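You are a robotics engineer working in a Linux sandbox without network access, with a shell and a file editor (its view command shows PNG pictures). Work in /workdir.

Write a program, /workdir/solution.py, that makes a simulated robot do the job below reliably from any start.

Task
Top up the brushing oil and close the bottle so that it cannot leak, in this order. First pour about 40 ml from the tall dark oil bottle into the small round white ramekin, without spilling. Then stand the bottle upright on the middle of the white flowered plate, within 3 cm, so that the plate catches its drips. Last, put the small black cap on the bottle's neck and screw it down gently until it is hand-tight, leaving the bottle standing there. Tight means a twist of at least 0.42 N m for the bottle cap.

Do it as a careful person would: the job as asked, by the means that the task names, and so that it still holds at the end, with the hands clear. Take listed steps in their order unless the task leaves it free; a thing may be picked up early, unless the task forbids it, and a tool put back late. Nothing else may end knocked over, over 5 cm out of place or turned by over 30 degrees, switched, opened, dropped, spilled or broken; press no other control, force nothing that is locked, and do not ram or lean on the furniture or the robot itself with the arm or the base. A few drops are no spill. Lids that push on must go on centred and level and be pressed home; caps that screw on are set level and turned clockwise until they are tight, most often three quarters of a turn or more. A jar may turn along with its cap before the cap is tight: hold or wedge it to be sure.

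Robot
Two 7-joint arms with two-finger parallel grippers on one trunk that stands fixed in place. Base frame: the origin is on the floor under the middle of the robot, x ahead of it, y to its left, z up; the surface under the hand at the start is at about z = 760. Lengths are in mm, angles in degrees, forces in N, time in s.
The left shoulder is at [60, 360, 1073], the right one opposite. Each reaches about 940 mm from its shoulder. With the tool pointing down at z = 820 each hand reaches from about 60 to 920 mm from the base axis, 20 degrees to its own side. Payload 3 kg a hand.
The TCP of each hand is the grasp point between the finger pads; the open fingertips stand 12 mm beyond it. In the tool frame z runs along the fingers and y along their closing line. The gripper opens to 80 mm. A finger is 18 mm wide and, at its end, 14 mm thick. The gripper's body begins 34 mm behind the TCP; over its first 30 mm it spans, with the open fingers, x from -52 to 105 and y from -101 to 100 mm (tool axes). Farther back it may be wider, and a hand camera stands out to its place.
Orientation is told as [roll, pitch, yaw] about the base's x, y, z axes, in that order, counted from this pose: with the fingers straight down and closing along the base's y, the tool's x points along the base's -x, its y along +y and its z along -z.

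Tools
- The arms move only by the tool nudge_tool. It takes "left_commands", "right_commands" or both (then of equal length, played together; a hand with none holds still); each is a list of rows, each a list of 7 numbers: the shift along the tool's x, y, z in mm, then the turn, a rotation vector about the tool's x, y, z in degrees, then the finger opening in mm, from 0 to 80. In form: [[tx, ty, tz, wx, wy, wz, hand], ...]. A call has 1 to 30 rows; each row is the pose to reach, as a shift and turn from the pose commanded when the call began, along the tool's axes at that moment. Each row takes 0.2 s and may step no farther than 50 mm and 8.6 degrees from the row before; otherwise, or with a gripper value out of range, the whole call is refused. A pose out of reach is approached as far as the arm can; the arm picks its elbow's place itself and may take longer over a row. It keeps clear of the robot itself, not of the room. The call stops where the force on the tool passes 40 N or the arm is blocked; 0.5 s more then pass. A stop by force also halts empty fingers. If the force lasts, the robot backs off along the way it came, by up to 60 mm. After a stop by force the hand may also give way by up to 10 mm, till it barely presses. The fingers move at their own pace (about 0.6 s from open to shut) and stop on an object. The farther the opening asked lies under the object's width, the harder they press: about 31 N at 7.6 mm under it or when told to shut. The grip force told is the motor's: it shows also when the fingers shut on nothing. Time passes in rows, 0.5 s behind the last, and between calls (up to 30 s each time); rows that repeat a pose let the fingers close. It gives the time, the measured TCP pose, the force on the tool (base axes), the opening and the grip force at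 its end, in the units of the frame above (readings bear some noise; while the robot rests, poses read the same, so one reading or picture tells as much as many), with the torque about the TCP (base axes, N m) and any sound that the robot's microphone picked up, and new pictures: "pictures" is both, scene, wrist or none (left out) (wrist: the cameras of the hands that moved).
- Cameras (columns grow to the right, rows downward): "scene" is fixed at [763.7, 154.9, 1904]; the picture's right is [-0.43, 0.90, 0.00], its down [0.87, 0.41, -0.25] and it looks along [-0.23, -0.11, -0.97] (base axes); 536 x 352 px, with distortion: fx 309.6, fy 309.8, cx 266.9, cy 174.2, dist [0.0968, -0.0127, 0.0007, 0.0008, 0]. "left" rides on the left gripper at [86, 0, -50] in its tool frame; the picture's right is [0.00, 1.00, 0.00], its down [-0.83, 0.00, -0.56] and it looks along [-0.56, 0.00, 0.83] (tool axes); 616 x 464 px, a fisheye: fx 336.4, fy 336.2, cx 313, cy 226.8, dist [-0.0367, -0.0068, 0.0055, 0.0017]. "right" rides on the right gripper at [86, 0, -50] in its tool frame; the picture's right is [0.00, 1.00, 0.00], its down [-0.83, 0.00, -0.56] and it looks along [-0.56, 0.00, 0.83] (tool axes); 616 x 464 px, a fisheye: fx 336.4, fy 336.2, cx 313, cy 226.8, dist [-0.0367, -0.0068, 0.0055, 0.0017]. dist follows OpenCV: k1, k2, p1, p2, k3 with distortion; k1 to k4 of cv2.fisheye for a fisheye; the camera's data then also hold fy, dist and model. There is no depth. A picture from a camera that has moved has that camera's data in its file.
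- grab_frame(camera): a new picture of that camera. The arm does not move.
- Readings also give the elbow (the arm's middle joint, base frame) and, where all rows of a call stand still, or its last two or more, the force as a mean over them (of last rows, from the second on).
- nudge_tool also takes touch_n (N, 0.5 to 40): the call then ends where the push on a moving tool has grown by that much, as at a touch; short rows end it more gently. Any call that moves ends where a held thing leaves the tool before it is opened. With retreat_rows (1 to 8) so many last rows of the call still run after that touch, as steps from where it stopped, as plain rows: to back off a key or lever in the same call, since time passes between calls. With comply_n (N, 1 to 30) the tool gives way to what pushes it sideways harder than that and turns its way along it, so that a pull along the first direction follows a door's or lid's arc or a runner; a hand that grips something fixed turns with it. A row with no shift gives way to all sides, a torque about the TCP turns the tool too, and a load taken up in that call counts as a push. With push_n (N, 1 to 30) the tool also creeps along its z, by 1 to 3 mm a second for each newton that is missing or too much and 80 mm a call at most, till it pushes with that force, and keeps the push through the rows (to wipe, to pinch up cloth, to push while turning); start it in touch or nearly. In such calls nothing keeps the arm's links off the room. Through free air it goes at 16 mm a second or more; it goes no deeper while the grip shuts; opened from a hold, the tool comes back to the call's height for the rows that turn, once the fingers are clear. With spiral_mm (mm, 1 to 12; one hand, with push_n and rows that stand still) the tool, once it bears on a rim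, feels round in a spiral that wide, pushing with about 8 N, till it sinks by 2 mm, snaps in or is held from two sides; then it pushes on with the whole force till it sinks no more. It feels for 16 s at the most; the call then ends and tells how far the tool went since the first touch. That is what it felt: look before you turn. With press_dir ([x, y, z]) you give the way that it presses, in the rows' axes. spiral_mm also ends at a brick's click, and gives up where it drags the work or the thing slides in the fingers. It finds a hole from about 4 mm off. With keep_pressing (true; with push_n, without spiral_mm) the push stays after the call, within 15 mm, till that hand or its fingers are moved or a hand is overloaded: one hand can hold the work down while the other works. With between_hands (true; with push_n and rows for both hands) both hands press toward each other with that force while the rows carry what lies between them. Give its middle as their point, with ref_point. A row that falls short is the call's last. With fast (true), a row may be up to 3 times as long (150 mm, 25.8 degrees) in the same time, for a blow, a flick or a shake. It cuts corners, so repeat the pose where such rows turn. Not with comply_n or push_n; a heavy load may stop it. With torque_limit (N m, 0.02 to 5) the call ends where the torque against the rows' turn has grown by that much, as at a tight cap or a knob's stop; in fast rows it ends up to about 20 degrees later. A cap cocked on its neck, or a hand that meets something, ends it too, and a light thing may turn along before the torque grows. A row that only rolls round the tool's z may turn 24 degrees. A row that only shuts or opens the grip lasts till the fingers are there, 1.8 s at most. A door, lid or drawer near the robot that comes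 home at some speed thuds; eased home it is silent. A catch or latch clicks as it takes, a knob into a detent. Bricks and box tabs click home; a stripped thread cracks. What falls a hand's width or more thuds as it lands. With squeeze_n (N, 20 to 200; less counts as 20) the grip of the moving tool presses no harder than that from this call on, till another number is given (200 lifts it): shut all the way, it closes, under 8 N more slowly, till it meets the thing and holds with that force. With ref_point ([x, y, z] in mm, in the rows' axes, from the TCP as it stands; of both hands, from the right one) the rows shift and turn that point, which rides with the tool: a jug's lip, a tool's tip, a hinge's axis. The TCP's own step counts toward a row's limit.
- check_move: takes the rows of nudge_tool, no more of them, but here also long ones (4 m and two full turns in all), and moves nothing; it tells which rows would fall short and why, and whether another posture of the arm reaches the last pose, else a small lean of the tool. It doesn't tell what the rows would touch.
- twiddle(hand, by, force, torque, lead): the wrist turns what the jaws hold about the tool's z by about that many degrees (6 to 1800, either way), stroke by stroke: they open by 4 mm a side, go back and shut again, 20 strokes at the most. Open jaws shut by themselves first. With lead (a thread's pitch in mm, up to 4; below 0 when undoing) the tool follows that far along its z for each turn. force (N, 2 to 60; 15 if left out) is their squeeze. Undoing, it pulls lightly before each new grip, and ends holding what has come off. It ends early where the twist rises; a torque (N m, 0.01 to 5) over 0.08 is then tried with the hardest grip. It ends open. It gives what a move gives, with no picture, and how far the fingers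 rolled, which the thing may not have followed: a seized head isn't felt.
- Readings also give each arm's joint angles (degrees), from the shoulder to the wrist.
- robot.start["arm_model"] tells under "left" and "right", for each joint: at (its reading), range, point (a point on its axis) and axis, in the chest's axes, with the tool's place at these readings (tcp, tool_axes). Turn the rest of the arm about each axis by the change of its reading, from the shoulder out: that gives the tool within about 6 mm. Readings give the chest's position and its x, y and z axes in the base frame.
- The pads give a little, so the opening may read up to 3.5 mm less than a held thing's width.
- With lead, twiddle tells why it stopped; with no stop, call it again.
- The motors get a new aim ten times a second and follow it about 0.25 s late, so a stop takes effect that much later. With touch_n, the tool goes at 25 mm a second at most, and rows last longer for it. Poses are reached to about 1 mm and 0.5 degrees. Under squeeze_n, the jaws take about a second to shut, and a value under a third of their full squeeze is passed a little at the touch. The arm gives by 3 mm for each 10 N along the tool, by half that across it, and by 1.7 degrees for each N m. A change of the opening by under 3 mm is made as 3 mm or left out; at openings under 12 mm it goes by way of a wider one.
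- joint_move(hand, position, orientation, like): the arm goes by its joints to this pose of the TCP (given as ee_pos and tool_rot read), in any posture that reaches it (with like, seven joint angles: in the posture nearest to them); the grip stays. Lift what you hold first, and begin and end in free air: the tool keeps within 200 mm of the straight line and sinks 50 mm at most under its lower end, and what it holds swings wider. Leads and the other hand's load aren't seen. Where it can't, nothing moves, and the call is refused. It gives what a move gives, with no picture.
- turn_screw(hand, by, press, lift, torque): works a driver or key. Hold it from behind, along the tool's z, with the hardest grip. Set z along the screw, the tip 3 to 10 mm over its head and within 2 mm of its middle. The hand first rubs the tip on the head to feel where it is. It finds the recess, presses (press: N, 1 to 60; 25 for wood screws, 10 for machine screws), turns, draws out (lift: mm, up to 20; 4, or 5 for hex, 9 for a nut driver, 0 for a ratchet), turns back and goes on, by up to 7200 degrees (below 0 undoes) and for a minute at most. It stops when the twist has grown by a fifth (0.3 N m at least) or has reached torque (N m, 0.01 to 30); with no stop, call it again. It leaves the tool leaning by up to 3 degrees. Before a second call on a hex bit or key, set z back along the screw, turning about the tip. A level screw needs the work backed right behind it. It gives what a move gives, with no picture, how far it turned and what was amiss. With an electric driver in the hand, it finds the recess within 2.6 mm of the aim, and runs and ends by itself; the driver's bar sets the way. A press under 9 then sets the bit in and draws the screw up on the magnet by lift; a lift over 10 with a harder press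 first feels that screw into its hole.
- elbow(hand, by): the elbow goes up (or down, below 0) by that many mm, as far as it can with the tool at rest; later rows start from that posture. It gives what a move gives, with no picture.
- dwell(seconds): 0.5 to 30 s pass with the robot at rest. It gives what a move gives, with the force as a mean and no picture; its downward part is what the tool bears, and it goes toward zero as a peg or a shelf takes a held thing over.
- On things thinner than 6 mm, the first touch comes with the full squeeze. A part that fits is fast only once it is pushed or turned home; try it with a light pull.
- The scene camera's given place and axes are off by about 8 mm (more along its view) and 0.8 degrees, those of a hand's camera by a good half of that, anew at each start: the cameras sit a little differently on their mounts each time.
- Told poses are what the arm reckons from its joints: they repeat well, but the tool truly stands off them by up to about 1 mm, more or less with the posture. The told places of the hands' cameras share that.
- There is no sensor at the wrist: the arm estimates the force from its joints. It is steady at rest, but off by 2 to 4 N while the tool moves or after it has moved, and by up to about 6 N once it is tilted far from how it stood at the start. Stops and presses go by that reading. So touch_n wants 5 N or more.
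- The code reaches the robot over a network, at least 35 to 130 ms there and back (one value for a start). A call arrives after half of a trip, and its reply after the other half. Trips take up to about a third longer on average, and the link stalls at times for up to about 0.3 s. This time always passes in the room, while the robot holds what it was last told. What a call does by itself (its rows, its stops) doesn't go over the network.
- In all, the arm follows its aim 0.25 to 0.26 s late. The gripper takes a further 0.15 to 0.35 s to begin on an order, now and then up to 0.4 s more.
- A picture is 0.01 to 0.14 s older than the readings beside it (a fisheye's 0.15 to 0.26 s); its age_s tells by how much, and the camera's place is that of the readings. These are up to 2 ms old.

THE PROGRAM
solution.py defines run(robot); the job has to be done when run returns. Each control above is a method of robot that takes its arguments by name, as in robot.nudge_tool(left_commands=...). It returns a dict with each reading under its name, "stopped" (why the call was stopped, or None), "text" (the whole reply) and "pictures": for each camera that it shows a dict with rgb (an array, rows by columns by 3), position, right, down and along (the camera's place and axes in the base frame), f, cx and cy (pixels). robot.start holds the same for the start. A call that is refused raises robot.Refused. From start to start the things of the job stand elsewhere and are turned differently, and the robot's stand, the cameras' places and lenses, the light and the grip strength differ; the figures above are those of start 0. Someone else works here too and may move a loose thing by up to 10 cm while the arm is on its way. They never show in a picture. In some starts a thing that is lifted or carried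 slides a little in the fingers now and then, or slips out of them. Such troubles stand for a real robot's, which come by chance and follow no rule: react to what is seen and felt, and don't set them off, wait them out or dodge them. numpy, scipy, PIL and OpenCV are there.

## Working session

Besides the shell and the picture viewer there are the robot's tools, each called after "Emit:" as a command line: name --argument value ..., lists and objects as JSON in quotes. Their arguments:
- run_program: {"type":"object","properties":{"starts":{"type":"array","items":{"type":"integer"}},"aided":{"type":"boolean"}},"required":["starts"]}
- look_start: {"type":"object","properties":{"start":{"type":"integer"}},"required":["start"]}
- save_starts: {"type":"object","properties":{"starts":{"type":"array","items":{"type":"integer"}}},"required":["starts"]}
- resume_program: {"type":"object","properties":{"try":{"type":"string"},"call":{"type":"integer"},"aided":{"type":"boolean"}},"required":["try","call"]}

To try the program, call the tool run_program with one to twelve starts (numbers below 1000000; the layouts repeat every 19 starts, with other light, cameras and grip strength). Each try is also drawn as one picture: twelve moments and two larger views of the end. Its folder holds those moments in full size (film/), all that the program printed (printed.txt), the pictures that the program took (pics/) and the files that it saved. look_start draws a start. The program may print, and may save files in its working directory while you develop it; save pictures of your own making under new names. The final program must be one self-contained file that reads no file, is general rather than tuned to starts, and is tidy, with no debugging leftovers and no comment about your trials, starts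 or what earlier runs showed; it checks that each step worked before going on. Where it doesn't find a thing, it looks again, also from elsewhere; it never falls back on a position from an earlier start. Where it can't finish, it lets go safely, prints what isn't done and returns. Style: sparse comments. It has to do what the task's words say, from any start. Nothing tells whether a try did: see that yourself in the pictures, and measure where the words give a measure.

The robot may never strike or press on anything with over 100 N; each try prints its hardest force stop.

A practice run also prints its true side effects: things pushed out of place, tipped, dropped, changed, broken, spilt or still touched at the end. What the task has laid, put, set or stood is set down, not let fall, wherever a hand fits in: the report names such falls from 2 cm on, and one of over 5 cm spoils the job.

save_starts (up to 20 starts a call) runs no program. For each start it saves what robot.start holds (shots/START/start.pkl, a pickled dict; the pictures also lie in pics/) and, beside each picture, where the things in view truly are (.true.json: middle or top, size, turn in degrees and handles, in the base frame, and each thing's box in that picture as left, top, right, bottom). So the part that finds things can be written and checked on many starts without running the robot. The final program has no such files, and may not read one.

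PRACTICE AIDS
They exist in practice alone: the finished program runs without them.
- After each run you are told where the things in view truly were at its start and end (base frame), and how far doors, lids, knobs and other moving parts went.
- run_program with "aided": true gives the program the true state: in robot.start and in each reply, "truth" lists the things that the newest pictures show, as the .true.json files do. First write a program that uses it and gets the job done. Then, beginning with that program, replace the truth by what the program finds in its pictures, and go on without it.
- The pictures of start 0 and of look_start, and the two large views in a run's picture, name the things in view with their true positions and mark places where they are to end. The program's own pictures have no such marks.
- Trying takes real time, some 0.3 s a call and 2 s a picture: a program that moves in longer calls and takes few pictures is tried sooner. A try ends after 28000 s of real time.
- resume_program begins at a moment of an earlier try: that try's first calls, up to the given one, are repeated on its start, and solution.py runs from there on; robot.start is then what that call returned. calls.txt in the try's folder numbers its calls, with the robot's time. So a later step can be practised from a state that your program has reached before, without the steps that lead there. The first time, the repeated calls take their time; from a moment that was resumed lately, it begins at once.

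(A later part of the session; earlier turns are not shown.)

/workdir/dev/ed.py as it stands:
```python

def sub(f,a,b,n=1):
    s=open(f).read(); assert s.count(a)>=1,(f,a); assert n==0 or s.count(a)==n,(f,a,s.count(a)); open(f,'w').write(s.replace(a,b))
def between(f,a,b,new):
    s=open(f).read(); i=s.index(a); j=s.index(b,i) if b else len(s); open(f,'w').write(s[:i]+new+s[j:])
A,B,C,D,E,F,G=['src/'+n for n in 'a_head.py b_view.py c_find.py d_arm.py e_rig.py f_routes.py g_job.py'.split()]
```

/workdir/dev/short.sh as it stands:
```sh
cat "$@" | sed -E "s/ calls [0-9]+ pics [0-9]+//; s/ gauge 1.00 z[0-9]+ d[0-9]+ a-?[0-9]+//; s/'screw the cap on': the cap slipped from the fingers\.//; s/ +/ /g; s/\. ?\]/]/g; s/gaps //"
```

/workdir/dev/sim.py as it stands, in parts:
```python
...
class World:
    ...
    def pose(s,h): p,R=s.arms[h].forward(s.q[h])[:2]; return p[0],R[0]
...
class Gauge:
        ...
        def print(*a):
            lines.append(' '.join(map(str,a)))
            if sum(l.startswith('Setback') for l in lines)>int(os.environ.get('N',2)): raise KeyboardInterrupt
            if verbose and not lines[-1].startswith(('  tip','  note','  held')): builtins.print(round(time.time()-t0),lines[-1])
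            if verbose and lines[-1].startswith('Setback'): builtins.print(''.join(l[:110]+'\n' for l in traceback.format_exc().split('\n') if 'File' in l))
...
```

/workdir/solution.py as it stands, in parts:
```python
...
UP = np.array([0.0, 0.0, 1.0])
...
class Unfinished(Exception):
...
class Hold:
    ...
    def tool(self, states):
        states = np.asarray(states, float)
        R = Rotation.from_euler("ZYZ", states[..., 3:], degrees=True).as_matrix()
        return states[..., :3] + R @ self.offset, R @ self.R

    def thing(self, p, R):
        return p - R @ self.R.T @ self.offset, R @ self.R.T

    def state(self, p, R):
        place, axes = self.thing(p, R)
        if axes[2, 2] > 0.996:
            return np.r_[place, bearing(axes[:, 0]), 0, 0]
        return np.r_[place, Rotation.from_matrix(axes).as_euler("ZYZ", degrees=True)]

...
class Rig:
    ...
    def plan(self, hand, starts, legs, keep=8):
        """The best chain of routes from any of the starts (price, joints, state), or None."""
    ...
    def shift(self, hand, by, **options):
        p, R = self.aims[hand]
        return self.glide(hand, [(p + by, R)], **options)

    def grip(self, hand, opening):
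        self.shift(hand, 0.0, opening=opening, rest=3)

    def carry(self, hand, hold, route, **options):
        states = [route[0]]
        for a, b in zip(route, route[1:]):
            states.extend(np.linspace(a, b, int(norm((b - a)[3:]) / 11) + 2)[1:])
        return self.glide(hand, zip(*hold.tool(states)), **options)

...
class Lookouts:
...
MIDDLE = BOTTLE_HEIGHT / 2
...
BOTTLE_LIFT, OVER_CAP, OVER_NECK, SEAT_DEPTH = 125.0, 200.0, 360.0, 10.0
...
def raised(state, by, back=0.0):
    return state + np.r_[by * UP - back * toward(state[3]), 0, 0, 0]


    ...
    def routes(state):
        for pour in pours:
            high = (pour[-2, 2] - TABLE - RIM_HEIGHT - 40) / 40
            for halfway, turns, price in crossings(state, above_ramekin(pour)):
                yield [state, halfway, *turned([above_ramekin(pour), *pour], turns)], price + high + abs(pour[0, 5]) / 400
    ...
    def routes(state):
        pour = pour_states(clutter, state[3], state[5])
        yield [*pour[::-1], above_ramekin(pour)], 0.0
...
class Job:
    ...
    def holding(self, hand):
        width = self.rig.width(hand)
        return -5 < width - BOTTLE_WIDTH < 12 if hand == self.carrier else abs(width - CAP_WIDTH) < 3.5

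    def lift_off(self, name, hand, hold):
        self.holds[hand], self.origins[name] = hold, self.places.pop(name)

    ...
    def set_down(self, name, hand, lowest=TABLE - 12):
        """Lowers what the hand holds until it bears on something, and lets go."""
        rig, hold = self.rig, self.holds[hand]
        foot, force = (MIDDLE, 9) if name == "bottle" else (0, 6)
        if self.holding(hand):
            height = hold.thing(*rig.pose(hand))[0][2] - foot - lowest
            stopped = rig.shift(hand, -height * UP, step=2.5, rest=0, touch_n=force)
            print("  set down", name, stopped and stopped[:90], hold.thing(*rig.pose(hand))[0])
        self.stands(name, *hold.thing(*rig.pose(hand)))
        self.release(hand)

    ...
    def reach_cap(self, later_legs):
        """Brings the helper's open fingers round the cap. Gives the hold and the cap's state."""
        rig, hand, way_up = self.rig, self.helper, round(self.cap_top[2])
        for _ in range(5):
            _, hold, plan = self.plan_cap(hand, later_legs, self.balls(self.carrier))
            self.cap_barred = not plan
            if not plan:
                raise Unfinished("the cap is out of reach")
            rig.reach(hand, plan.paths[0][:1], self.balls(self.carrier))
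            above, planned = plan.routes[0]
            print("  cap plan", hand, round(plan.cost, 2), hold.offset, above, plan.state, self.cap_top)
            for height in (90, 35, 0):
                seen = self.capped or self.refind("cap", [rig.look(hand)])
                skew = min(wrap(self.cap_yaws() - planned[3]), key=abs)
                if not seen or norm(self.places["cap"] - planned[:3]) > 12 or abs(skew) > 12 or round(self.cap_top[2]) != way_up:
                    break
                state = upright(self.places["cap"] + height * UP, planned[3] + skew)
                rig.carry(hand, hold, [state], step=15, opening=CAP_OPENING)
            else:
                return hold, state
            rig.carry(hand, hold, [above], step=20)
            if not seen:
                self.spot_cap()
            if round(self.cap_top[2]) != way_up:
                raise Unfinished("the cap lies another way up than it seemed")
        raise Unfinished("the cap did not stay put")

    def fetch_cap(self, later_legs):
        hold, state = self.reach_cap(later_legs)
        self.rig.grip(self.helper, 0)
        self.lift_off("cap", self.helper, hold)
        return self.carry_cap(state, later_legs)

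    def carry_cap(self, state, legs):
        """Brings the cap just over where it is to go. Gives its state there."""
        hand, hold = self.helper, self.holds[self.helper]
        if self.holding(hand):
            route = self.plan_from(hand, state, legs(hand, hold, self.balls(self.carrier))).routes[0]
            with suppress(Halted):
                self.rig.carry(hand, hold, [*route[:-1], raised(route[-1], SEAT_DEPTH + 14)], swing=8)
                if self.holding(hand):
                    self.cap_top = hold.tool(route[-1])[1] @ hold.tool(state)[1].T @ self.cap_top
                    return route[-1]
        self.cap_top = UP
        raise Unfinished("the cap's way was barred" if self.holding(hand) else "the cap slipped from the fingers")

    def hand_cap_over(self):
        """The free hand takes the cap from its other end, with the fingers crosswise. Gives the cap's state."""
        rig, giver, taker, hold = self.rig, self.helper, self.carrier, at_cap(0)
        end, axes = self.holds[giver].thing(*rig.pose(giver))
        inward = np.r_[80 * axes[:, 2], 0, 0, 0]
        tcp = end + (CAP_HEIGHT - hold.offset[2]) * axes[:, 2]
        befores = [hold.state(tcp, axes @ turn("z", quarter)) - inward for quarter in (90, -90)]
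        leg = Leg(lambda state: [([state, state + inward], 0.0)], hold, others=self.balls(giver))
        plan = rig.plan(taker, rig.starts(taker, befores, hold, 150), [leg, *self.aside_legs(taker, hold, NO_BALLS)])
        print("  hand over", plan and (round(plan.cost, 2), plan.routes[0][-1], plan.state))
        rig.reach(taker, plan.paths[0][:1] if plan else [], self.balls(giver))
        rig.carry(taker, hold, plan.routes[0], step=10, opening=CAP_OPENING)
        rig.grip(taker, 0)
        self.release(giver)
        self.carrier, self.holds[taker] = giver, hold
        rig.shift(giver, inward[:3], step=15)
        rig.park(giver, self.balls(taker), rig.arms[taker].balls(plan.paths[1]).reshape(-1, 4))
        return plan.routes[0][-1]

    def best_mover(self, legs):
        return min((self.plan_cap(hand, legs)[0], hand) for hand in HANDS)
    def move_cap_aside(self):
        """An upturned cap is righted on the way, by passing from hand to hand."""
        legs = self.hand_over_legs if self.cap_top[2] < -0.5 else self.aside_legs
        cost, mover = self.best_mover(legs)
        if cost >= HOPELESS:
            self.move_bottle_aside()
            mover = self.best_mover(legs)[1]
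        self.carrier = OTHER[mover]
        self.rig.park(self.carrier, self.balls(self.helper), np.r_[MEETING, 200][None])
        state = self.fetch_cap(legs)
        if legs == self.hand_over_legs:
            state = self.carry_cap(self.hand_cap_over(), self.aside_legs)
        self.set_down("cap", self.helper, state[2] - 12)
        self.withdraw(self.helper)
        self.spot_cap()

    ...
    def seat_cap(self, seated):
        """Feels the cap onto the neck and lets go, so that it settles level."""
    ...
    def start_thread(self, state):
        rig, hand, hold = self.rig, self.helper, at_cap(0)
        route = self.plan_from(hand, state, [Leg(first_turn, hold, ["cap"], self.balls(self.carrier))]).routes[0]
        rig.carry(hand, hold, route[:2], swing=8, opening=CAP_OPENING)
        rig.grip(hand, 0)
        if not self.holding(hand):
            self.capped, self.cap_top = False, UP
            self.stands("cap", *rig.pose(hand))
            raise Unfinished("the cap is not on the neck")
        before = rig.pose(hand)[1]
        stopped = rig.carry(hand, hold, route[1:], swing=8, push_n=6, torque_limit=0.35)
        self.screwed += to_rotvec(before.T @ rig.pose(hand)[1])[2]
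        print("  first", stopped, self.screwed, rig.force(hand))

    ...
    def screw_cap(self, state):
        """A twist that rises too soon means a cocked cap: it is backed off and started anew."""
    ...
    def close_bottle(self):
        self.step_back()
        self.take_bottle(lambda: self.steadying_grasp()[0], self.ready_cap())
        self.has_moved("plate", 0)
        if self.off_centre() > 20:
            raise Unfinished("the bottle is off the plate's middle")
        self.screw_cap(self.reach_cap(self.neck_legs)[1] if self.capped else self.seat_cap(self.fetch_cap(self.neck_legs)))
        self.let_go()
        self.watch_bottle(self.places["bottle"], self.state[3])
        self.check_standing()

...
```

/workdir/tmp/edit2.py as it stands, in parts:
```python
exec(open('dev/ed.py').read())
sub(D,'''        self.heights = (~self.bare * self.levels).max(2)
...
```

```bash
cd /workdir && cat src/c_find.py src/d_arm.py; cat dev/logger.py
```

```text
# ---------------------------------------------------------------- finding things

def darkness(view):
    """High for black things, also where they shine; low for wood and for other colours."""
    red, green, blue = view.rgb.transpose(2, 0, 1)
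    return -np.log(np.max([red - 0.5 * blue, blue - 0.6 * red, green - 0.6 * blue], axis=0) + 15)


def dullness(view):
    """Like darkness, but stays high where a black thing mirrors a lamp."""
    red, green, blue = view.rgb.transpose(2, 0, 1)
    return -np.log(np.max([red - 0.9 * blue, blue - 0.9 * red, 0.15 * green], axis=0) + 30)


def paleness(view):
    return np.log(view.rgb[..., 2] + 60)


class Solid:
    """A stack of rounded squares, each given as (height, half width, corner radius)."""

    def __init__(self, sections, shade):
        sections = np.array(sections, float)
        rows = [[sections[0, 0], 1, 1]]
        for a, b in zip(sections, sections[1:]):
            rows.extend(np.linspace(a, b, int(np.ceil(norm(b - a) / 5)), endpoint=False))
        z, half, corner = np.array(rows + [sections[-1], [sections[-1, 0], 1, 1]]).T[..., None]
        flat = np.linspace(-1, 1, 10)[1:-1] if (half > corner).any() else []
        quarter = [((1, 0, 0), (1, y, 0)) for y in flat] + [(toward(a), (1, 1, 0)) for a in np.arange(3, 90, 6)]
        u, side = np.concatenate([np.array(quarter) @ turn("z", a).T for a in range(0, 360, 90)]).transpose(1, 0, 2)
        self.mesh = (half - corner)[..., None] * side + corner[..., None] * u + z[..., None] * UP
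        rise = unit(np.diff(self.mesh, axis=0))
        rise = np.concatenate([rise[:1], rise[1:] + rise[:-1], rise[-1:]])
        self.normals = unit(np.cross(np.cross(UP, u), rise))
        self.shade = shade

    def outline(self, view, p, R):
        """Points of the outer outline in the solid's axes, with their pixels and outward ways."""
        facing = (self.normals * unit((view.place - p) @ R - self.mesh)).sum(-1, keepdims=True)
        table = np.concatenate([self.mesh, self.normals, facing], -1)
        found = []
        for a, b in ((table, np.roll(table, 1, 1)), (table[1:], table[:-1])):
            cross = a[..., 6] * b[..., 6] < 0
            a, b = a[cross], b[cross]
            mix = a + (b - a) * (a[:, 6:] / (a[:, 6:] - b[:, 6:]))
            for middle, edge in ((a, b), (b, a)):
                on_end = norm(middle[:, :2]) < 2
                mix[on_end, :3] = edge[on_end, :3]
            found.append(mix)
        found = np.concatenate(found)
        pixels = view.project(found[:, :3] @ R.T + p)
        outward = unit(view.project((found[:, :3] + 0.2 * found[:, 3:6]) @ R.T + p) - pixels)
        filled = np.zeros(view.clear.shape, np.float32)
        rings = np.clip(view.project(self.mesh @ R.T + p), -3000, 3000).round().astype(np.int32)
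        for i in range(len(rings) - 1):
            cv2.fillConvexPoly(filled, cv2.convexHull(rings[i:i + 2].reshape(-1, 2)), 1)
        inside, clear = view.sample(filled, pixels + 2.5 * outward)
        keep = np.flatnonzero(clear & (inside < 0.5) & ~blocked(view.place, found[:, :3] @ R.T + p, view.blockers))
        keep = keep[np.unique(np.round(pixels[keep] / 1.5), axis=0, return_index=True)[1]]
        return found[keep, :3], pixels[keep], outward[keep]


BOTTLE = Solid([(0, 25, 9), (1.5, 28, 12), (5, 29, 12), (210, 29, 12), (220, 28.4, 13), (230, 26.2, 16), (238, 22.5, 18),
                (245, 17.8, 17), (251, 15, 15), (259, 13.8, 13.8), (286, 13.3, 13.3), (288, 15.1, 15.1),
                (291.5, 15.1, 15.1), (293, 13.4, 13.4), (304.5, 13.4, 13.4), (305.7, 12.3, 12.3)], darkness)
CAP = Solid([(0, 16.3, 16.3), (0.3, 16.6, 16.6), (17, 16.6, 16.6), (18, 15.8, 15.8)], dullness)
MILL = Solid([(0, 27.5, 27.5), (20, 27.5, 27.5), (70, 24, 24), (125, 25, 25), (155, 26, 26), (168, 17, 17)], darkness)
RIM = Solid([(42.5, 43.5, 43.5), (43.6, 44.8, 44.8), (44.9, 44.8, 44.8), (46, 43.5, 43.5)], paleness)
PLATE = Solid([(15, 93.5, 93.5), (16, 95, 95), (17, 95, 95), (18, 93.5, 93.5)], paleness)
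BOTTLE_HEIGHT, CAP_HEIGHT, CAP_RADIUS, RIM_HEIGHT, PLATE_FLOOR = 306.0, 18.0, 16.6, 46.0, 5.0


class Fit:
    """Moves a solid, through place(x), until its outline lies on the edges in the views."""

    def __init__(self, solid, views, place, x, spread, reaches=(9, 5, 3, 3)):
        shades = [view.shaded(solid.shade, 0.7) for view in views]
        first = self.x = np.array(x, float)
        bounds = first - 3 * np.array(spread), first + 3 * np.array(spread)
        for reach in reaches:
            self.edges = [(v, *self._edges(solid, v, shade, *place(self.x), reach)) for v, shade in zip(views, shades)]
            self.strong = np.concatenate([edges[4] for edges in self.edges])
            if self.strong.sum() < 10:
                self.support, self.count = 0.0, 0
                break
            self.x = least_squares(lambda x: np.r_[self.misses(*place(x)), (x - first) / spread], self.x,
                                   bounds=bounds, loss="cauchy", f_scale=reach / 4, x_scale=spread, max_nfev=8).x
            self.count = int((abs(self.misses(*place(self.x))) < 0.6 * reach).sum())
            self.support = self.count / len(self.strong)
        self.p, self.R = place(self.x)

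    def misses(self, p, R):
        return np.concatenate([((view.project(points @ R.T + p) - target) * outward).sum(1)
                               for view, points, target, outward, _ in self.edges])[self.strong]

    @staticmethod
    def _edges(solid, view, shade, p, R, reach):
        points, pixels, outward = solid.outline(view, p, R)
        zoom = np.maximum(260 / norm(points @ R.T + p - view.place), 1)[:, None]
        steps = np.arange(-reach - 1, reach + 1.1, 0.25)
        values, clear = view.sample(shade, pixels[:, None] + steps[:, None] * (zoom * outward)[:, None])
        fall = (values[:, :-8] - values[:, 8:]) * clear[:, :-8] * clear[:, 8:]
        steps = steps[4:-4]
        best = np.argmax(fall * (1 - 0.3 * (steps / reach) ** 4), axis=1)
        strong = fall[np.arange(len(best)), best] > 0.09
        return points, pixels + steps[best, None] * zoom * outward, outward / zoom, strong


def standing(z, yaw=0.0):
    return lambda x: (at_height(x, z), turn("z", x[2] if len(x) > 2 else yaw))


def best_spots(score, points, count, apart):
    score, spots = score.copy(), []
    for _ in range(count):
        i = np.unravel_index(np.argmax(score), score.shape)
        spots.append((points[i], float(score[i])))
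        score[norm(points - points[i]) < apart] = -9
    return spots


def disc_spots(views, shade, height, inner, outer, area, count=3):
    """Where a round patch stands out from all that surrounds it."""
    step = 2.5
    points = grid(step, TABLE + height, [(low - outer, high + outer) for low, high in area])
    ways = ring((0, 0, 0), -1 / step, np.arange(0, 360, 22.5))[:, :2]
    total, weight = np.zeros((2, len(ways), *points.shape[:2]), np.float32)
    for view in views:
        values, clear = view.look_up(view.shaded(shade, 0.7), points)
        for k, way in enumerate(ways):
            a, b = (tuple(np.round(way * r).astype(int)) for r in (inner, outer))
            seen = np.roll(clear, a, (0, 1)) & np.roll(clear, b, (0, 1))
            total[k] += seen * np.clip(np.roll(values, a, (0, 1)) - np.roll(values, b, (0, 1)), -0.5, 0.6)
            weight[k] += seen
    contrast = np.sort(total / (weight + 0.25 * len(views)), axis=0)
    inside = (slice(int(outer / step), -int(outer / step)),) * 2
    return best_spots((contrast.mean(0) + contrast[2])[inside] / 2, points[inside], count, outer)


def fit_round(solid):
    return lambda views, p: Fit(solid, views, standing(p[2]), p[:2], [20, 20])


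def fit_cap(views, p):
    """The cap may stand on either end or, once dropped, lie on its side."""
    def lying(x):
        return at_height(x, p[2] + CAP_RADIUS) - CAP_HEIGHT / 2 * toward(x[2]), turn("z", x[2]) @ turn("y", 90)

    fit = fit_round(CAP)(views, p)
    others = [Fit(CAP, views, lying, [*p[:2], heading], [20, 20, 30]) for heading in range(0, 180, 36) if fit.support < 0.9]
    return max([fit, *others], key=lambda other: other.support + 0.08 * (other is fit))


def looks_hollow(view, cap):
    """An upturned cap shows a rim that is lighter than its inside."""
    rings = np.array([ring(cap + CAP_HEIGHT * UP, radius, range(0, 360, 10)) for radius in (11, 12, 14, 15)])
    light, clear = view.look_up(np.log(view.rgb.mean(2) + 10), rings)
    contrast = np.percentile(light[2:].max(0) - light[:2].min(0), 25)
    print("  hollow", round(contrast, 2), round(norm(view.place - cap)))
    return clear.all() and contrast > np.interp(norm(view.place - cap), [160, 260], [0.3, 0.15])


def best_fit(fitter, views, spots, least):
    fits = [(fitter(views, at_height(p, TABLE)), score) for p, score in spots if score > 0.12]
    fits = [(fit.support * score, fit) for fit, score in fits if fit.support > least and fit.count >= 25]
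    return max(fits, key=lambda f: f[0])[1] if fits else None


def find_plate(views, area=AREA):
    return best_fit(fit_round(PLATE), views, disc_spots(views, paleness, 17, 89, 102, area), 0.5)


def find_ramekin(views, area=AREA):
    return best_fit(fit_round(RIM), views, disc_spots(views, paleness, 45, 41.5, 51, area), 0.55)


def find_cap(views, area=AREA):
    return best_fit(fit_cap, views, disc_spots(views, darkness, 12, 9, 27, area, 5), 0.5 + 0.25 / len(views))


def column_spots(views, rungs, area, count):
    """Where something dark stands upright; rungs are (height, distance that lies beside it)."""
    points = grid(8.0, TABLE, area)
    total, weight = np.zeros((2, *points.shape[:2]), np.float32)
    for view in views:
        shade = view.shaded(darkness, 1.5)
        across = unit(np.cross(UP, points - view.place))
        for height, beside in rungs:
            values, clear = view.look_up(shade, np.stack([points + height * UP + k * beside * across for k in (0, -1, 1)]))
            seen = clear.all(0)
            total += seen * np.clip(values[0] - values[1:].max(0), -0.3, 0.7)
            weight += seen
    return best_spots(total / (weight + 0.3 * len(rungs) * len(views)), points, count, 50)


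def fit_bottle(views, p):
    fits = [Fit(BOTTLE, views, standing(p[2]), [*p[:2], yaw], [30, 30, 60], (12, 6, 3, 2)) for yaw in (0, 22, 45, 67)]
    return max(fits, key=lambda fit: fit.support)


def find_bottle(views, area=AREA):
    rungs = [(h, 48) for h in (25, 80, 135, 200)] + [(h, 25) for h in (268, 280, 292)]
    for p, score in column_spots(views, rungs, area, 2):
        fit = fit_bottle(views, p)
        if score > 0.2 and fit.support > 0.5 and fit.count > 60:
            return fit
    return None


def find_mill(views, bottle):
    spots = column_spots(views, [(h, 42) for h in (40, 80, 120, 150)], AREA, 5)
    return best_fit(fit_round(MILL), views, [(p, 1.0) for p, _ in spots if norm((p - bottle)[:2]) > 55], 0.55)


# ---------------------------------------------------------------- arms and free space

HAND_BALLS = np.array([(0, 0, z, 47) for z in (-245, -200, -155, -115)]
                      + [(0, y, -66, 35) for y in (-72, -36, 0, 36, 72)]
                      + [(-28, 0, -68, 28), (55, 0, -80, 22), (98, 0, -67, 34)], float)
FINGER_BALLS = np.array([(0, side * y, z, 15) for side in (-1, 1) for y, z in ((46, 0), (56, -24))], float)


class Arm:
    """Kinematics for many postures at once. Like the robot, solve() takes the least joint motion."""

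    def __init__(self, start, hand):
        model = start["arm_model"][hand]
        chest, axes = np.array(start["chest position"]), np.array(start["chest axes"])
        self.at = np.array(model["at"])
        self.low, self.high = np.array(model["range"]).T
        self.points = np.array(model["point"]) @ axes + chest
        self.axes = unit(np.array(model["axis"]) @ axes)
        self.tcp = np.array(model["tcp"]) @ axes + chest
        self.R = Rotation.from_matrix((np.array(model["tool_axes"]) @ axes).T).as_matrix()
        self.skew = np.cross(np.eye(3), self.axes[:, None])
        self.shoulder, self.mirror = self.points[0], -1 if hand == "left" else 1

    def forward(self, q):
        angles = np.radians(np.atleast_2d(q) - self.at)[..., None, None]
        R, t = np.tile(np.eye(3), (len(angles), 1, 1)), 0.0
        points, axes = np.empty((2, len(angles), 7, 3))
        for i, K in enumerate(self.skew):
            points[:, i], axes[:, i] = R @ self.points[i] + t, R @ self.axes[i]
            R = R @ (np.eye(3) + np.sin(angles[:, i]) * K + (1 - np.cos(angles[:, i])) * (K @ K))
            t = points[:, i] - R @ self.points[i]
        return R @ self.tcp + t, R @ self.R, points, axes

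    def solve(self, q, p, R, steps=3):
        q = np.atleast_2d(q).astype(float)
        for step in range(steps + 1):
            now_p, now_R, points, axes = self.forward(q)
            error = np.c_[p - now_p, 300 * Rotation.from_matrix(R @ now_R.transpose(0, 2, 1)).as_rotvec()]
            if step == steps:
                return q, norm(error)
            J = np.concatenate([np.cross(axes, now_p[:, None] - points), 300 * axes], 2)
            move = (J @ np.linalg.solve(J.transpose(0, 2, 1) @ J + 100 * np.eye(6), error[..., None]))[..., 0]
            move *= 0.4 / np.maximum(abs(move).max(1, keepdims=True), 0.4)
            q = np.clip(q + np.degrees(move), self.low, self.high)

    def postures(self, p, R, now, tries):
        """Distinct ways to reach the poses with the shoulder forward, and which pose each one reaches."""
        low, high = self.low.copy(), self.high.copy()
        low[:3], high[:3] = (-90, -30, -80), (90, 80, 80)
        seeds = np.random.default_rng(0).uniform(low, high, (len(p), tries, 7))
        seeds[:, :2] = now, self.at
        which = np.repeat(np.arange(len(p)), tries)
        q, error = self.solve(seeds.reshape(-1, 7), p[which], R[which], 35)
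        good = (error < 1) & (abs(q[:, 0]) < 125) & (abs(q[:, 2]) < 125)
        q, which = q[good], which[good]
        distinct = np.unique(np.c_[which, np.round(q / 12)], axis=0, return_index=True)[1]
        return q[distinct], which[distinct]

    def margin(self, q):
        """Degrees left before a joint's end, a straight elbow or a wrist folded onto the forearm."""
        return np.min([np.minimum(q - self.low, self.high - q).min(1), q[:, 3] - 30, 160 - q[:, 5]], axis=0)

    def balls(self, q, carried=FINGER_BALLS):
        """Balls (x, y, z, radius) that cover the arm, the hand and what it carries."""
        p, R, points, axes = self.forward(q)
        elbow, wrist = points[:, 3], points[:, 4]
        fore = axes[:, 4] * np.sign((axes[:, 4] * (wrist - elbow)).sum(1, keepdims=True))
        links = [(points[:, 2] + k * (points[:, 1] - points[:, 2]), 68) for k in (0.2, 0.5)]
        links += [(elbow + k * axes[:, 3], 62) for k in (-50, 50)]
        links += [(wrist - back * fore + self.mirror * aside * axes[:, 5], radius) for back, aside, radius in
                  ((330, 0, 62), (260, 0, 62), (200, 20, 62), (140, 75, 45), (80, 85, 45), (0, 72, 62), (0, 0, 52))]
        on_tool = np.r_[HAND_BALLS, carried]
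        centres = np.concatenate([np.stack([c for c, _ in links], 1), p[:, None] + on_tool[:, :3] @ R.transpose(0, 2, 1)], 1)
        radii = np.r_[[r for _, r in links], on_tool[:, 3]]
        return np.dstack([centres, np.broadcast_to(radii, centres.shape[:2])])


def gap_between(balls, others):
    gaps = (cdist(balls[..., :3].reshape(-1, 3), others[:, :3]) - others[:, 3]).min(1, initial=999.0)
    return (gaps.reshape(balls.shape[:2]) - balls[..., 3]).min(1)


class Clutter:
    """What stands on the table: posts (radius, height) for the things found, and for all else
    a height map carved out of what the views show as bare wood."""

    POSTS = {"bottle": [(36, 238), (16, 311)], "ramekin": [(45, 46)], "plate": [(95, 18)], "cap": [(17, 18)],
             "mill": [(28, 160), (17, 170), (7, 180)]}
    SPACING = np.array([10.0, 10.0, 5.0])
    DISH_HEIGHT, UNSEEN_HEIGHT = 90.0, 350.0

    def __init__(self, views, places):
        self.places, self.views = places, []
        cells = grid(self.SPACING[0], TABLE)
        self.corner, self.levels = cells[0, 0], np.arange(10, self.DISH_HEIGHT + 1, 10)
        self.voxels = cells[:, :, None] + self.levels[:, None] * UP
        self.bare = np.zeros(self.voxels.shape[:3], bool)
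        for name, p in places.items():
            self.bare[norm(cells[..., :2] - p[:2]) < self.POSTS[name][0][0] + 14] = True
        self.carve(views)

    def carve(self, views):
        self.views += views
        for view in views:
            red, green, blue = cv2.blur(view.rgb, (3, 3)).transpose(2, 0, 1)
            wood = (green < 0.72 * red) & (blue < 0.62 * red) & (red > 45)
            hue = cv2.blur((green - blue) / np.maximum(red - blue, 20), (5, 5))
            wood &= hue > 0.55 * np.median(np.r_[hue[wood], 0.3])
            values, clear = view.look_up(cv2.erode(wood.astype(np.float32), np.ones((5, 5))), self.voxels)
            self.bare |= clear & (values > 0.6)
        filled = ~self.bare
        for level in range(1, len(self.levels)):
            filled[..., level] &= ndimage.binary_dilation(filled[..., level - 1], iterations=3)
        self.heights = (filled * self.levels).max(2)
        self.heights[:, 0] = self.UNSEEN_HEIGHT
        free = np.arange(0, 500, self.SPACING[2]) > self.heights[..., None]
        self.distance = ndimage.distance_transform_edt(free, sampling=self.SPACING)

    def gap(self, balls, skip=()):
        index = np.moveaxis((balls[..., :3] - self.corner) / self.SPACING, -1, 0)
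        distance = ndimage.map_coordinates(self.distance, index, order=1, mode="nearest")
        for name, p in self.places.items():
            if name not in skip:
                aside = norm(balls[..., :2] - p[:2])
                for radius, height in self.POSTS[name]:
                    above = balls[..., 2] - TABLE - height
                    distance = np.minimum(distance, np.hypot(np.maximum(aside - radius, 0), np.maximum(above, 0)))
        return (distance - balls[..., 3]).min(-1)

    def bare_spots(self, centre):
        """Spots round a centre that some view showed as even wood, and where nothing stands now."""
        spots = np.concatenate([ring(centre, radius, range(0, 360, 15)) for radius in (210, 250)])
        discs = spots[:, None] + np.concatenate([ring((0, 0, 0), radius, range(0, 360, 15)) for radius in range(6, 50, 7)])
        seen = [view.look_up(cv2.GaussianBlur(view.rgb[..., 1], (0, 0), 1.5), discs) for view in self.views]
        even = np.any([clear.all(1) & (np.ptp(np.log(green + 30), axis=1) < 0.2) for green, clear in seen], axis=0)
        return spots[even & (self.gap(np.c_[spots + 80 * UP, np.full(len(spots), 77)][:, None], ["cap"]) > 0)]

    def tall_things(self):
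        return np.array([(*(p + z * UP), radius) for name, p in self.places.items() for radius, height in self.POSTS[name]
                         for z in range(30, height - radius, 25)]).reshape(-1, 4)




import pickle as _pickle, time as _time, traceback as _tb
np.set_printoptions(precision=1, suppress=True, linewidth=200)
class _Proxy:
    def __init__(s, r): s._r, s.start, s.Refused, s.log = r, r.start, r.Refused, [('start', {}, dict(r.start))]
    def __getattr__(s, name):
        def call(**kw):
            try: out = getattr(s._r, name)(**kw)
            except s.Refused as e:
                s.log.append((name, kw, str(e))); raise
            s.log.append((name, kw, dict(out))); return out
        return call
_run = run
def run(robot):
    import builtins
    p = _Proxy(robot); lines = []; t0 = _time.time()
    def _print(*a):
        line = ' '.join(map(str, a)); lines.append(f"[{len(p.log)-1}] {line}")
        if not line.startswith('  '): builtins.print(line)
    globals()['print'] = _print
    try: _run(p)
    except Exception: builtins.print(_tb.format_exc()[-900:])
    finally:
        _pickle.dump(p.log, open('log.pkl', 'wb')); open('debug.txt', 'w').write('\n'.join(lines) + '\n')
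        builtins.print('real', round(_time.time() - t0))
```

```bash
cd /workdir && cat > /tmp/p1.py <<'EOF'
exec(open('dev/ed.py').read())
sub(G,'''        foot, force = (MIDDLE, 9) if name == "bottle" else (0, 6)
''','''        foot, force, step = (MIDDLE, 9, 2.0) if name == "bottle" else (0, 6, 1.3)
''')
sub(G,'''            stopped = rig.shift(hand, -height * UP, step=2.5, rest=0, touch_n=force)
            print("  set down", name, stopped and stopped[:90], hold.thing(*rig.pose(hand))[0])
''','''            rig.shift(hand, -height * UP, step=step, rest=0, touch_n=force)
            print("  set down", name, str(rig.now["stopped"])[:90], hold.thing(*rig.pose(hand))[0])
''')
sub(G,'''        stopped = rig.carry(hand, hold, route[1:], swing=8, push_n=6, torque_limit=0.35)''','''        rig.carry(hand, hold, route[1:], swing=8, push_n=6, torque_limit=0.35)''')
sub(G,'''print("  first", stopped,''','''print("  first", rig.now["stopped"],''')
sub(G,'''Gives the hold and the cap's state."""''','''Gives the hold and the cap's route from there."""''')
sub(G,'''                return hold, state
''','''                return hold, [state, *plan.routes[1][1:]]
''')
between(G,'    def fetch_cap(','        self.cap_top = UP\n        raise Unfinished("the cap\'s way','''    def fetch_cap(self, later_legs):
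        hold, route = self.reach_cap(later_legs)
        self.rig.grip(self.helper, 0)
        self.lift_off("cap", self.helper, hold)
        return self.carry_cap(route)

    def carry_cap(self, route):
        """Brings the cap just over the route's end, and gives that end."""
        hand, hold = self.helper, self.holds[self.helper]
        if self.holding(hand):
            with suppress(Halted):
                self.rig.carry(hand, hold, [*route[:-1], raised(route[-1], SEAT_DEPTH + 14)], swing=8)
                if self.holding(hand):
                    self.cap_top = hold.tool(route[-1])[1] @ hold.tool(route[0])[1].T @ self.cap_top
                    return route[-1]
''')
sub(G,'''with the fingers crosswise. Gives the cap's state."""''','''with the fingers crosswise. Gives its route from there."""''')
sub(G,'''        return plan.routes[0][-1]

    def best_mover''','''        return plan.routes[1]

    def best_mover''')
sub(G,'self.carry_cap(self.hand_cap_over(), self.aside_legs)','self.carry_cap(self.hand_cap_over())')
sub(G,'''        self.screw_cap(self.reach_cap(self.neck_legs)[1] if self.capped else self.seat_cap(self.fetch_cap(self.neck_legs)))
''','''        seated = self.reach_cap(self.neck_legs)[1][0] if self.capped else self.seat_cap(self.fetch_cap(self.neck_legs))
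        self.screw_cap(seated)
''')
EOF
python3 /tmp/p1.py
cat > dev/build.sh <<'EOF'
cd /workdir
if [ "$1" = final ]; then cat src/*.py | grep -v '^ *print("  ' > solution.py; else cat src/*.py dev/logger.py > solution.py; fi
python3 -m py_compile solution.py && wc -l solution.py
EOF
sh dev/build.sh final; python3 -m pyflakes solution.py 2>&1 | head; awk 'length>125' solution.py | wc -l; grep -n 'print(' solution.py; sh dev/build.sh; sed -n 1,200p dev/sim.py | head -60; ls; ls tries 2>/dev/null | tail -3
```

```text
1746 solution.py
python3.13: No module named pyflakes
5
1389:                return print(f"Poured {self.poured:.0f} ml.")
1462:        print(f"The bottle stands {self.off_centre():.0f} mm from the plate's middle.")
1690:                return print(f"The cap is tight at {torque:.2f} N m after {self.screwed:.0f} degrees.")
1743:            print(f"Setback in the step '{name}': {setback}.")
1746:    print(f"Not done: {'; '.join(name for name, _ in job.steps_left())}." if job.steps_left() else "Done.")
1786 solution.py
"""Kinematic stand-in for the robot, with perception replaced by truth + visibility. usage: sim.py seed layouts..."""
exec(open('dev/off.py').read())
import builtins, traceback, copy
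class World:
    class Refused(Exception): pass
    def __init__(s,k,seed):
        d=s.d=pickle.load(open(f'tmp/lay{k}.pkl','rb')); s.start=d['start']; s.rng=rng=np.random.default_rng(seed*100+k)
        s.arms={h:Arm(s.start,h) for h in HANDS}; s.q={h:np.array(s.start[h+'_joint angles'],float) for h in HANDS}
        s.w={h:80. for h in HANDS}; s.clock=0; s.held={}; s.notes=[]; s.calls=0; s.pics=0; s.ml=0; s.turned=0
        P=d['places']; P['cap']=P['mill']+[30,-110,0]
        s.T={n:[p.copy(),np.eye(3)] for n,p in P.items()}; s.T['bottle'][1]=turn('z',d['yaw'])
        s.aim={h:s.pose(h) for h in HANDS}; s.mingap=[999,999]
        s.tomove=[None,'bottle','ramekin','plate','cap'][seed%5]
        s.c=s.clutter({}); s.drop=os.environ.get('DROP')
        s.start={**s.start,**s.reply()}
    def clutter(s,places):
        c=RealClutter.__new__(RealClutter); d=s.d; c.places=places; c.corner=d['corner']
        if 'clean' not in d:
            H=d['heights'].copy(); cells=grid(10.,TABLE); d['heights']=H
            d['clean']=ndimage.distance_transform_edt(np.arange(0,500,5.)>H[...,None],sampling=c.SPACING)
        c.distance=d['clean']; c.heights=d['heights']; c.bare_spots=lambda o:(p:=np.concatenate([ring(o,r,range(0,360,15)) for r in (210,250)]))[c.gap(np.c_[p+80*UP,np.full(len(p),77)][:,None],['cap'])>0]; c.carve=lambda v:None; return c
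    def lay(s,c,how,heading):
        R=turn('z',heading)@turn('y',{'up':180,'lie':90}.get(how,0)); s.T['cap']=[at_height(c,TABLE+5*(how=='plate')+(16.6 if how=='lie' else 9))-9*R[:,2],R]
    def pose(s,h): p,R=s.arms[h].forward(s.q[h])[:2]; return p[0],R[0]
    def reply(s,stopped=None):
        o={'clock':s.clock,'stopped':stopped,'text':'fingers rolled: 250'}; s.calls+=1
        for h in HANDS:
            p,R=s.pose(h)
            with warnings.catch_warnings():
                warnings.simplefilter('ignore'); o[h+'_tool_rot']=Rotation.from_matrix(R@downward().T).as_euler('xyz',degrees=True)
            o[h+'_ee_pos']=p; o[h+'_joint angles']=s.q[h]; o[h+'_gripper_width']=s.w[h]; o[h+'_contact_force']=[0,0,0]; o[h+'_torque']=[0,0,max(0,s.turned-330)*.022*(s.w[h]<40)]
        return o
    def check(s,h):
        p,R=s.pose(h)
        if h in s.held:
            n,a,b=s.held[h]; new=[p+R@a,R@b]
            if n=='cap' and norm(new[0]-s.T['bottle'][0]-296*UP)<9: s.turned-=to_rotvec(new[1]@s.T[n][1].T)[2]
            s.T[n]=new
        B=s.arms[h].balls(s.q[h],KNUCKLE_BALLS); O=s.arms[OTHER[h]].balls(s.q[OTHER[h]],KNUCKLE_BALLS)[0]
        s.c.places={n:t[0] for n,t in s.T.items() if n!='cap' and t[0][2]<770 and not(n=='bottle' and abs(R[2,2])<.3 and norm((p-t[0])[:2])<135)}
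        g=[s.c.gap(B)[0],gap_between(B,O)[0]]; s.mingap=np.minimum(s.mingap,g)
        if min(g)<0:
            w='HIT '+'<'.join(f.name for f in traceback.extract_stack()[::-1] if 'g_job' in f.filename)
            if w not in s.notes: s.notes.append(w)
        n=s.tomove
        if n and JOB[0].surveyed and norm(p-s.T[n][0])<(260 if n!='cap' else 150):
            s.tomove=None
            for _ in range(200):
                new=s.T[n][0]+s.rng.uniform(50,100)*toward(s.rng.uniform(0,360)); r=RealClutter.POSTS[n][0][0]
                s.c.places={m:t[0] for m,t in s.T.items() if m!=n and t[0][2]<770}
                if new[0]>190+r and s.c.gap(np.c_[ring(new+12*UP,r+3,range(0,360,20)),np.zeros(18)][None])[0]>4:
                    s.T[n]=[new,turn('z',s.rng.uniform(-25,25))@s.T[n][1]]; s.notes.append(f'moved {n} {new[:2].round()}'); break
    def nudge_tool(s,touch_n=None,torque_limit=None,**kw):
        h='left' if 'left_commands' in kw else 'right'; p0,R0=s.aim[h]; stopped=None
        for row in np.array(kw[h+'_commands']):
            p,R=p0+R0@row[:3],R0@from_rotvec(row[3:6]); s.clock+=.2
            q,e=s.arms[h].solve(s.q[h],p,R,5); s.aim[h]=p,R
            if e[0]<3: s.q[h]=q[0]
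            s.check(h)
            if touch_n and h in s.held:
__pycache__
bak
dev
pics
runs
shots
solution.py
src
start0
tmp
```

```bash
cd /workdir && export OMP_NUM_THREADS=1 OPENBLAS_NUM_THREADS=1; (timeout 560 python3 dev/sim.py 4 5 6 7 8 9 10 11 12 13 > tmp/s_a.txt 2>&1 &) ; (DROP=up timeout 280 python3 dev/sim.py 0 1 7 14 > tmp/s_b.txt 2>&1; DROP=lie timeout 280 python3 dev/sim.py 0 2 7 16 > tmp/s_c.txt 2>&1); sleep 5; for f in a b c; do sh dev/short.sh tmp/s_$f.txt; done | cut -c1-220
```

```text
4 5 57s [-3. 21] lrcr h55 moved cap [777. 171] HIT reach_cap<fetch_cap<move_cap_aside<ready_cap<close_bottle<run HIT fetch_cap<move_cap_aside<ready_cap<close_bottle<run HIT carry_cap<fetch_cap<move_cap_aside<ready_cap<cl
4 6 66s [11. 15] llcrr h44 moved cap [848. 156] 'screw the cap on': the cap is out of reach. Done.
4 7 36s [-3. 14] rr h44 moved cap [846. 190] HIT reach_cap<fetch_cap<close_bottle<run HIT fetch_cap<close_bottle<run HIT carry_cap<fetch_cap<close_bottle<run Done.
4 8 52s [23. 73] lr h44 moved cap [870. 158] 'screw the cap on': the cap is out of reach. 'screw the cap on': the cap is out of reach. GAVE UP
4 9 48s [-2. 23] lcr h78 moved cap [759. 82] HIT reach_cap<fetch_cap<move_cap_aside<ready_cap<close_bottle<run HIT fetch_cap<move_cap_aside<ready_cap<close_bottle<run HIT carry_cap<fetch_cap<move_cap_aside<ready_cap<clos
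4 10 31s [14. 12] lr h44 moved cap [853. 30] Done.
4 11 29s [ 6. 17] rr h44 moved cap [845. -2] Done.
4 12 57s [13. 23] lcr h55 moved cap [764. 81] Done.
4 13 32s [17. 21] rr h44 moved cap [797. 36] Done.
0 1 59s [18. 21] rrcl h44 dropped [666. -11] Done.
0 7 65s [ 5. 21] rrcl h44 dropped [745. 70] Done.
0 14 76s [16. 23] rrcl h44 dropped [672. -18] Done.
0 2 98s [ 8. 20] rcrccr h55 dropped [778. 36] Done.
0 7 85s [ 2. 21] rrccl h44 dropped [745. 70] Done.
0 16 56s [ 7. 62] lrlll h44 dropped [713. 102] CAP WRONG 'screw the cap on': the cap is out of reach. GAVE UP
```

```bash
cd /workdir && export OMP_NUM_THREADS=1 OPENBLAS_NUM_THREADS=1; (V=1 timeout 560 python3 dev/sim.py 4 8 > tmp/s_a.txt 2>&1 &) ; V=1 DROP=lie timeout 280 python3 dev/sim.py 0 16 > tmp/s_c.txt 2>&1; sleep 5; cut -c1-200 tmp/s_a.txt | head -50; echo; cut -c1-200 tmp/s_c.txt | head -50; sed -n 60,140p dev/sim.py
```

```text
1   free cap 0.8991225776720096
11   grasp left 134.0 [874.35 -68.79 913.   -44.     0.     0.  ] 1.59
13   plan 5 5 0.9 [ 457.42 -232.29  867.29 -140.     98.      0.  ]
14 Poured 39 ml.
14   plan 3 3 0.03 [ 373.58  -61.37 1043.   -135.      0.      0.  ]
15   set down bottle changed by as much as was asked [373.58 -61.37 916.47]
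15 The bottle stands 0 mm from the plate's middle.
19   steady option right 135.0000000000001 0.08 1.49 2.28
19   grasp right 188.0 [373.58 -61.37 918.   135.     0.     0.  ] 0.08
21   cap plan left 1.92 [ 0.    0.   18.83] [ 851.79   79.67  960.   -150.      0.      0.  ] [ 373.58  -61.37 1061.   -270.      0.      0.  ] [0. 0. 1.]
22 Setback in the step 'screw the cap on': the cap is out of reach.
  File "/workdir/src/g_job.py", line 723, in run
  File "/workdir/src/g_job.py", line 701, in close_bottle
  File "/workdir/src/g_job.py", line 541, in fetch_cap
  File "/workdir/src/g_job.py", line 520, in reach_cap

36 Setback in the step 'screw the cap on': the cap is out of reach.
  File "/workdir/src/g_job.py", line 723, in run
  File "/workdir/src/g_job.py", line 697, in close_bottle
  File "/workdir/src/g_job.py", line 689, in ready_cap
  File "/workdir/src/g_job.py", line 585, in move_cap_aside
  File "/workdir/src/g_job.py", line 615, in move_bottle_aside

4 8 50s calls 133 pics 75 gaps [23. 73.] lr gauge 1.00 z35 d294 a80 h44 moved cap [870. 158.] 'screw the cap on': the cap is out of reach. 'screw the cap on': the cap is out of reach. GAVE UP

1   free cap 0.38333939138401907
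11   grasp left 134.0 [834.7  -81.26 913.    14.     0.     0.  ] 2.02
12   plan 5 5 1.26 [437.83 134.48 867.29 220.    98.   -40.  ]
14 Poured 39 ml.
14   plan 3 3 0.03 [ 525.63   10.79 1043.    255.      0.      0.  ]
14   set down bottle changed by as much as was asked [525.63  10.79 916.47]
14 The bottle stands 0 mm from the plate's middle.
21   steady option right -14.999999999999886 0.12 1.34 2.76
23   steady option right 75.00000000000011 0.12 1.34 2.75
23   grasp right 188.0 [525.63  10.79 918.    75.     0.     0.  ] 0.12
27   cap plan left 2.54 [ 0.    0.   15.83] [800.56  80.01 960.   -30.     0.     0.  ] [ 525.63   10.79 1061.   -150.      0.      0.  ] [0. 0. 1.]
27 Setback in the step 'screw the cap on': the cap slipped from the fingers.
  File "/workdir/src/g_job.py", line 723, in run
  File "/workdir/src/g_job.py", line 701, in close_bottle
  File "/workdir/src/g_job.py", line 544, in fetch_cap
  File "/workdir/src/g_job.py", line 556, in carry_cap

39   grasp left 134.0 [ 525.63   10.79  918.   -105.      0.      0.  ] 0.15
40   plan 3 3 0.03 [ 343.76  -94.21 1038.   -150.      0.      0.  ]
40   set down bottle changed by as much as was asked [343.76 -94.21 912.79]
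42 Setback in the step 'screw the cap on': the cap is out of reach.
  File "/workdir/src/g_job.py", line 723, in run
  File "/workdir/src/g_job.py", line 697, in close_bottle
  File "/workdir/src/g_job.py", line 689, in ready_cap
  File "/workdir/src/g_job.py", line 589, in move_cap_aside
  File "/workdir/src/g_job.py", line 541, in fetch_cap
  File "/workdir/src/g_job.py", line 520, in reach_cap

46   grasp left 134.0 [ 343.76  -94.21  913.   -150.      0.      0.  ] 0.09
46   plan 3 3 0.03 [ 525.63   10.79 1043.   -105.      0.      0.  ]
47   set down bottle changed by as much as was asked [525.63  10.79 916.47]
47 The bottle stands 0 mm from the plate's middle.
53   grasp left 134.0 [ 525.63   10.79  918.   -105.      0.      0.  ] 0.09
54   plan 3 3 0.03 [ 343.76  -94.21 1038.   -150.      0.      0.  ]
54   set down bottle changed by as much as was asked [343.76 -94.21 912.79]
0 16 57s calls 243 pics 118 gaps [ 7. 62.] lrlll gauge 1.00 z45 d288 a60 h44 dropped [713. 102.] CAP WRONG 'screw the cap on': the cap slipped from the fingers. 'screw the cap on': the cap is out of r
            if touch_n and h in s.held:
                n=s.held[h][0]; t=s.T[n][0]; z=s.T[n][1][2,2]
                if n=='cap': t=t+(min(18*z,0)-16.6*np.sqrt(max(1-z*z,0)))*UP
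                floor=s.T['bottle'][0][2]+296 if n=='cap' and norm((t-s.T['bottle'][0])[:2])<10 else TABLE+5*(norm((t-s.T['plate'][0])[:2])<60)
                if t[2]<=floor: stopped='changed by as much as was asked'; break
            if torque_limit and (s.turned-330)*.022>torque_limit: stopped='torque'; break
        if row[6]>1:
            s.w[h]=row[6]; was=s.held.pop(h,[0])[0]
            if was=='cap' and all(v[0]!='cap' for v in s.held.values()) and norm(s.T['cap'][0]-s.T['bottle'][0]-296*UP)>9:
                p,R=s.T['cap']; c=p+9*R[:,2]
                if c[2]>785: s.notes.append(f'FELL {c[2]:.0f}')
                s.lay(c,'ok' if R[2,2]>.6 else 'up' if R[2,2]<-.3 else 'lie',bearing(R[:,2]))
        elif h in s.held and s.held[h][0]=='cap' and s.drop and s.T['cap'][0][2]>790:
            s.held.pop(h); s.w[h]=0.; s.c.places={m:t[0] for m,t in s.T.items() if m!='cap'}
            while True:
                k=s.rng.uniform(); new=at_height(s.d['places']['cap']*k+(1-k)*s.T['plate'][0]+s.rng.normal(0,50,3),TABLE)
                if s.drop=='plate': new=s.T['plate'][0]+55*toward(s.rng.uniform(0,360)); break
                if s.c.gap(np.c_[ring(new+12*UP,20,range(0,360,20)),np.zeros(18)][None])[0]>4: break
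            s.lay(new,s.drop,s.rng.uniform(0,360)); s.notes.append(f'dropped {new[:2].round()}'); s.drop=None
        elif h not in s.held:
            p,R=s.pose(h); s.w[h]=0.
            for n,w,z in (('cap',32.5,16),('bottle',58,160)):
                if (norm(p-s.T[n][0]-9*s.T[n][1][:,2])<14 if n=='cap' else norm((p-s.T[n][0])[:2])<12 and abs(p[2]-s.T[n][0][2]-z)<40): s.held[h]=(n,(s.T[n][0]-p)@R,R.T@s.T[n][1]); s.w[h]=w; break
        s.clock+=.6
        s.ml+=max(0,np.degrees(np.arccos(min(1,s.T['bottle'][1][2,2])))-86)*1.5
        return s.reply(stopped)
    def joint_move(s,hand,position,orientation,like):
        for q in np.linspace(s.q[hand],like,6)[1:]: s.q[hand]=q; s.check(hand)
        s.aim[hand]=s.pose(hand); s.clock+=2; return s.reply()
    def twiddle(s,hand,**kw): s.w[hand]=50; s.held.pop(hand,None); s.turned=357; return {**s.reply('the twist at the wrist rose to the torque asked for'),'fingers rolled':250.}
    def dwell(s,seconds): s.clock+=seconds; return s.reply()
    def grab_frame(s,camera):
        p,R=s.pose(camera); A=R@LENS_AXES; s.pics+=1
        return {'pictures':{camera:{**s.start['pictures'][camera],'position':p+R@LENS,'right':A[:,0],'down':A[:,1],'along':A[:,2]}}}
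RealClutter=Clutter
def Clutter(views,places): return W.clutter(places)
Clutter.POSTS=RealClutter.POSTS
NAMES={id(BOTTLE):'bottle',id(CAP):'cap',id(RIM):'ramekin',id(PLATE):'plate',id(MILL):'mill'}
def obstacles(n):
    out=[NO_BALLS]
    if n!='bottle': p,R=W.T['bottle']; out.append(np.c_[p+(BOTTLE_BALLS[:,:3]+MIDDLE*UP)@R.T,BOTTLE_BALLS[:,3]])
    if n!='mill': out.append([[*(W.T['mill'][0]+z*UP),28] for z in range(20,170,30)])
    return np.concatenate(out)
class Fit:
    def __init__(s,solid,views,place,x,spread,reaches=None):
        n=NAMES.get(id(solid),'bottle'); p,R=W.T[n]; seen=total=0
        if n=='cap' and R[:,2]@place(np.array(x,float))[1][:,2]<0: p,R=p+18*R[:,2],R@turn('y',180)
        for v in views:
            pts=solid.outline(v,p,R)[0]@R.T+p; total+=len(pts); seen+=(~blocked(v.place,pts,obstacles(n))).sum() if len(pts) else 0
        def res(y):
            a,b=place(y); out=[a-p,100*(b[:,2]-R[:,2]),1e-3*(y-x)]
            if solid is BOTTLE: out.append([wrap(bearing(b[:,0]@R),90)])
            return np.concatenate(out)
        s.edges=[(v,) for v in views]; s.x=least_squares(res,np.array(x,float)).x; s.p,s.R=place(s.x); s.count=int(seen); s.support=.97*seen/max(total,1)
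        if norm(place(np.array(x,float))[0]-p)>20 or s.R[:,2]@R[:,2]<.9: s.support=0.1; s.x=np.array(x,float); s.p,s.R=place(s.x)
def finder(n,solid,least):
    def f(views,area=AREA):
        p,R=W.T[n]
        if len(area)==3: area=AREA
        fit=Fit(solid,views,standing(TABLE),np.r_[p[:2],bearing(R[:,0])][:2+(n=='bottle')],None)
        if n=='cap': fit=fit_cap(views,at_height(p+9*R[:,2],TABLE))
        return fit if area[0][0]<p[0]<area[0][1] and area[1][0]<p[1]<area[1][1] and fit.support>least and fit.count>=25 else None
    return f
FINDERS={n:finder(n,s,l) for n,s,l in (('bottle',BOTTLE,.5),('plate',PLATE,.5),('ramekin',RIM,.7),('cap',CAP,.8))}
find_cap=FINDERS['cap']; looks_hollow=lambda *a:W.T['cap'][1][2,2]<-.5; find_mill=finder('mill',MILL,.5)
agreed_corners=lambda v:None; fit_mounts=lambda *a:None
class Gauge:
    RADIUS=38.
    def __init__(s,view,ramekin): s.zero=W.ml; s.level=15; s.wall=ring(ramekin+20*UP,38,bearing(ramekin-view.place)+np.arange(-46,47,2.)); s.least=1; W.gauge=s; s.zen=np.degrees(np.arccos(unit(view.place-ramekin)[2])); s.d=norm(view.place-ramekin)
    def added(s,view):
        s.least=min(s.least,(view.look_up(view.clear,s.wall)[1]&~blocked(view.place,s.wall,np.r_[view.blockers,obstacles('x')])).mean())
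        s.az=wrap(bearing(view.place-W.T['ramekin'][0])-bearing(W.T['bottle'][1][:,2])); 
        if W.ml==s.zero: s.high=(W.T['bottle'][0]+306*W.T['bottle'][1][:,2])[2]-TABLE-46
        return W.ml-s.zero
JOB=[None]; RealJob=Job
def Job(robot): JOB[0]=RealJob(robot); return JOB[0]
if __name__=='__main__':
  verbose=os.environ.get('V')
  for seed in map(int,sys.argv[1].split(',')):
    for k in (map(int,sys.argv[2:]) if sys.argv[2:] else range(19)):
        W=World(k,seed); lines=[]; t0=time.time()
```

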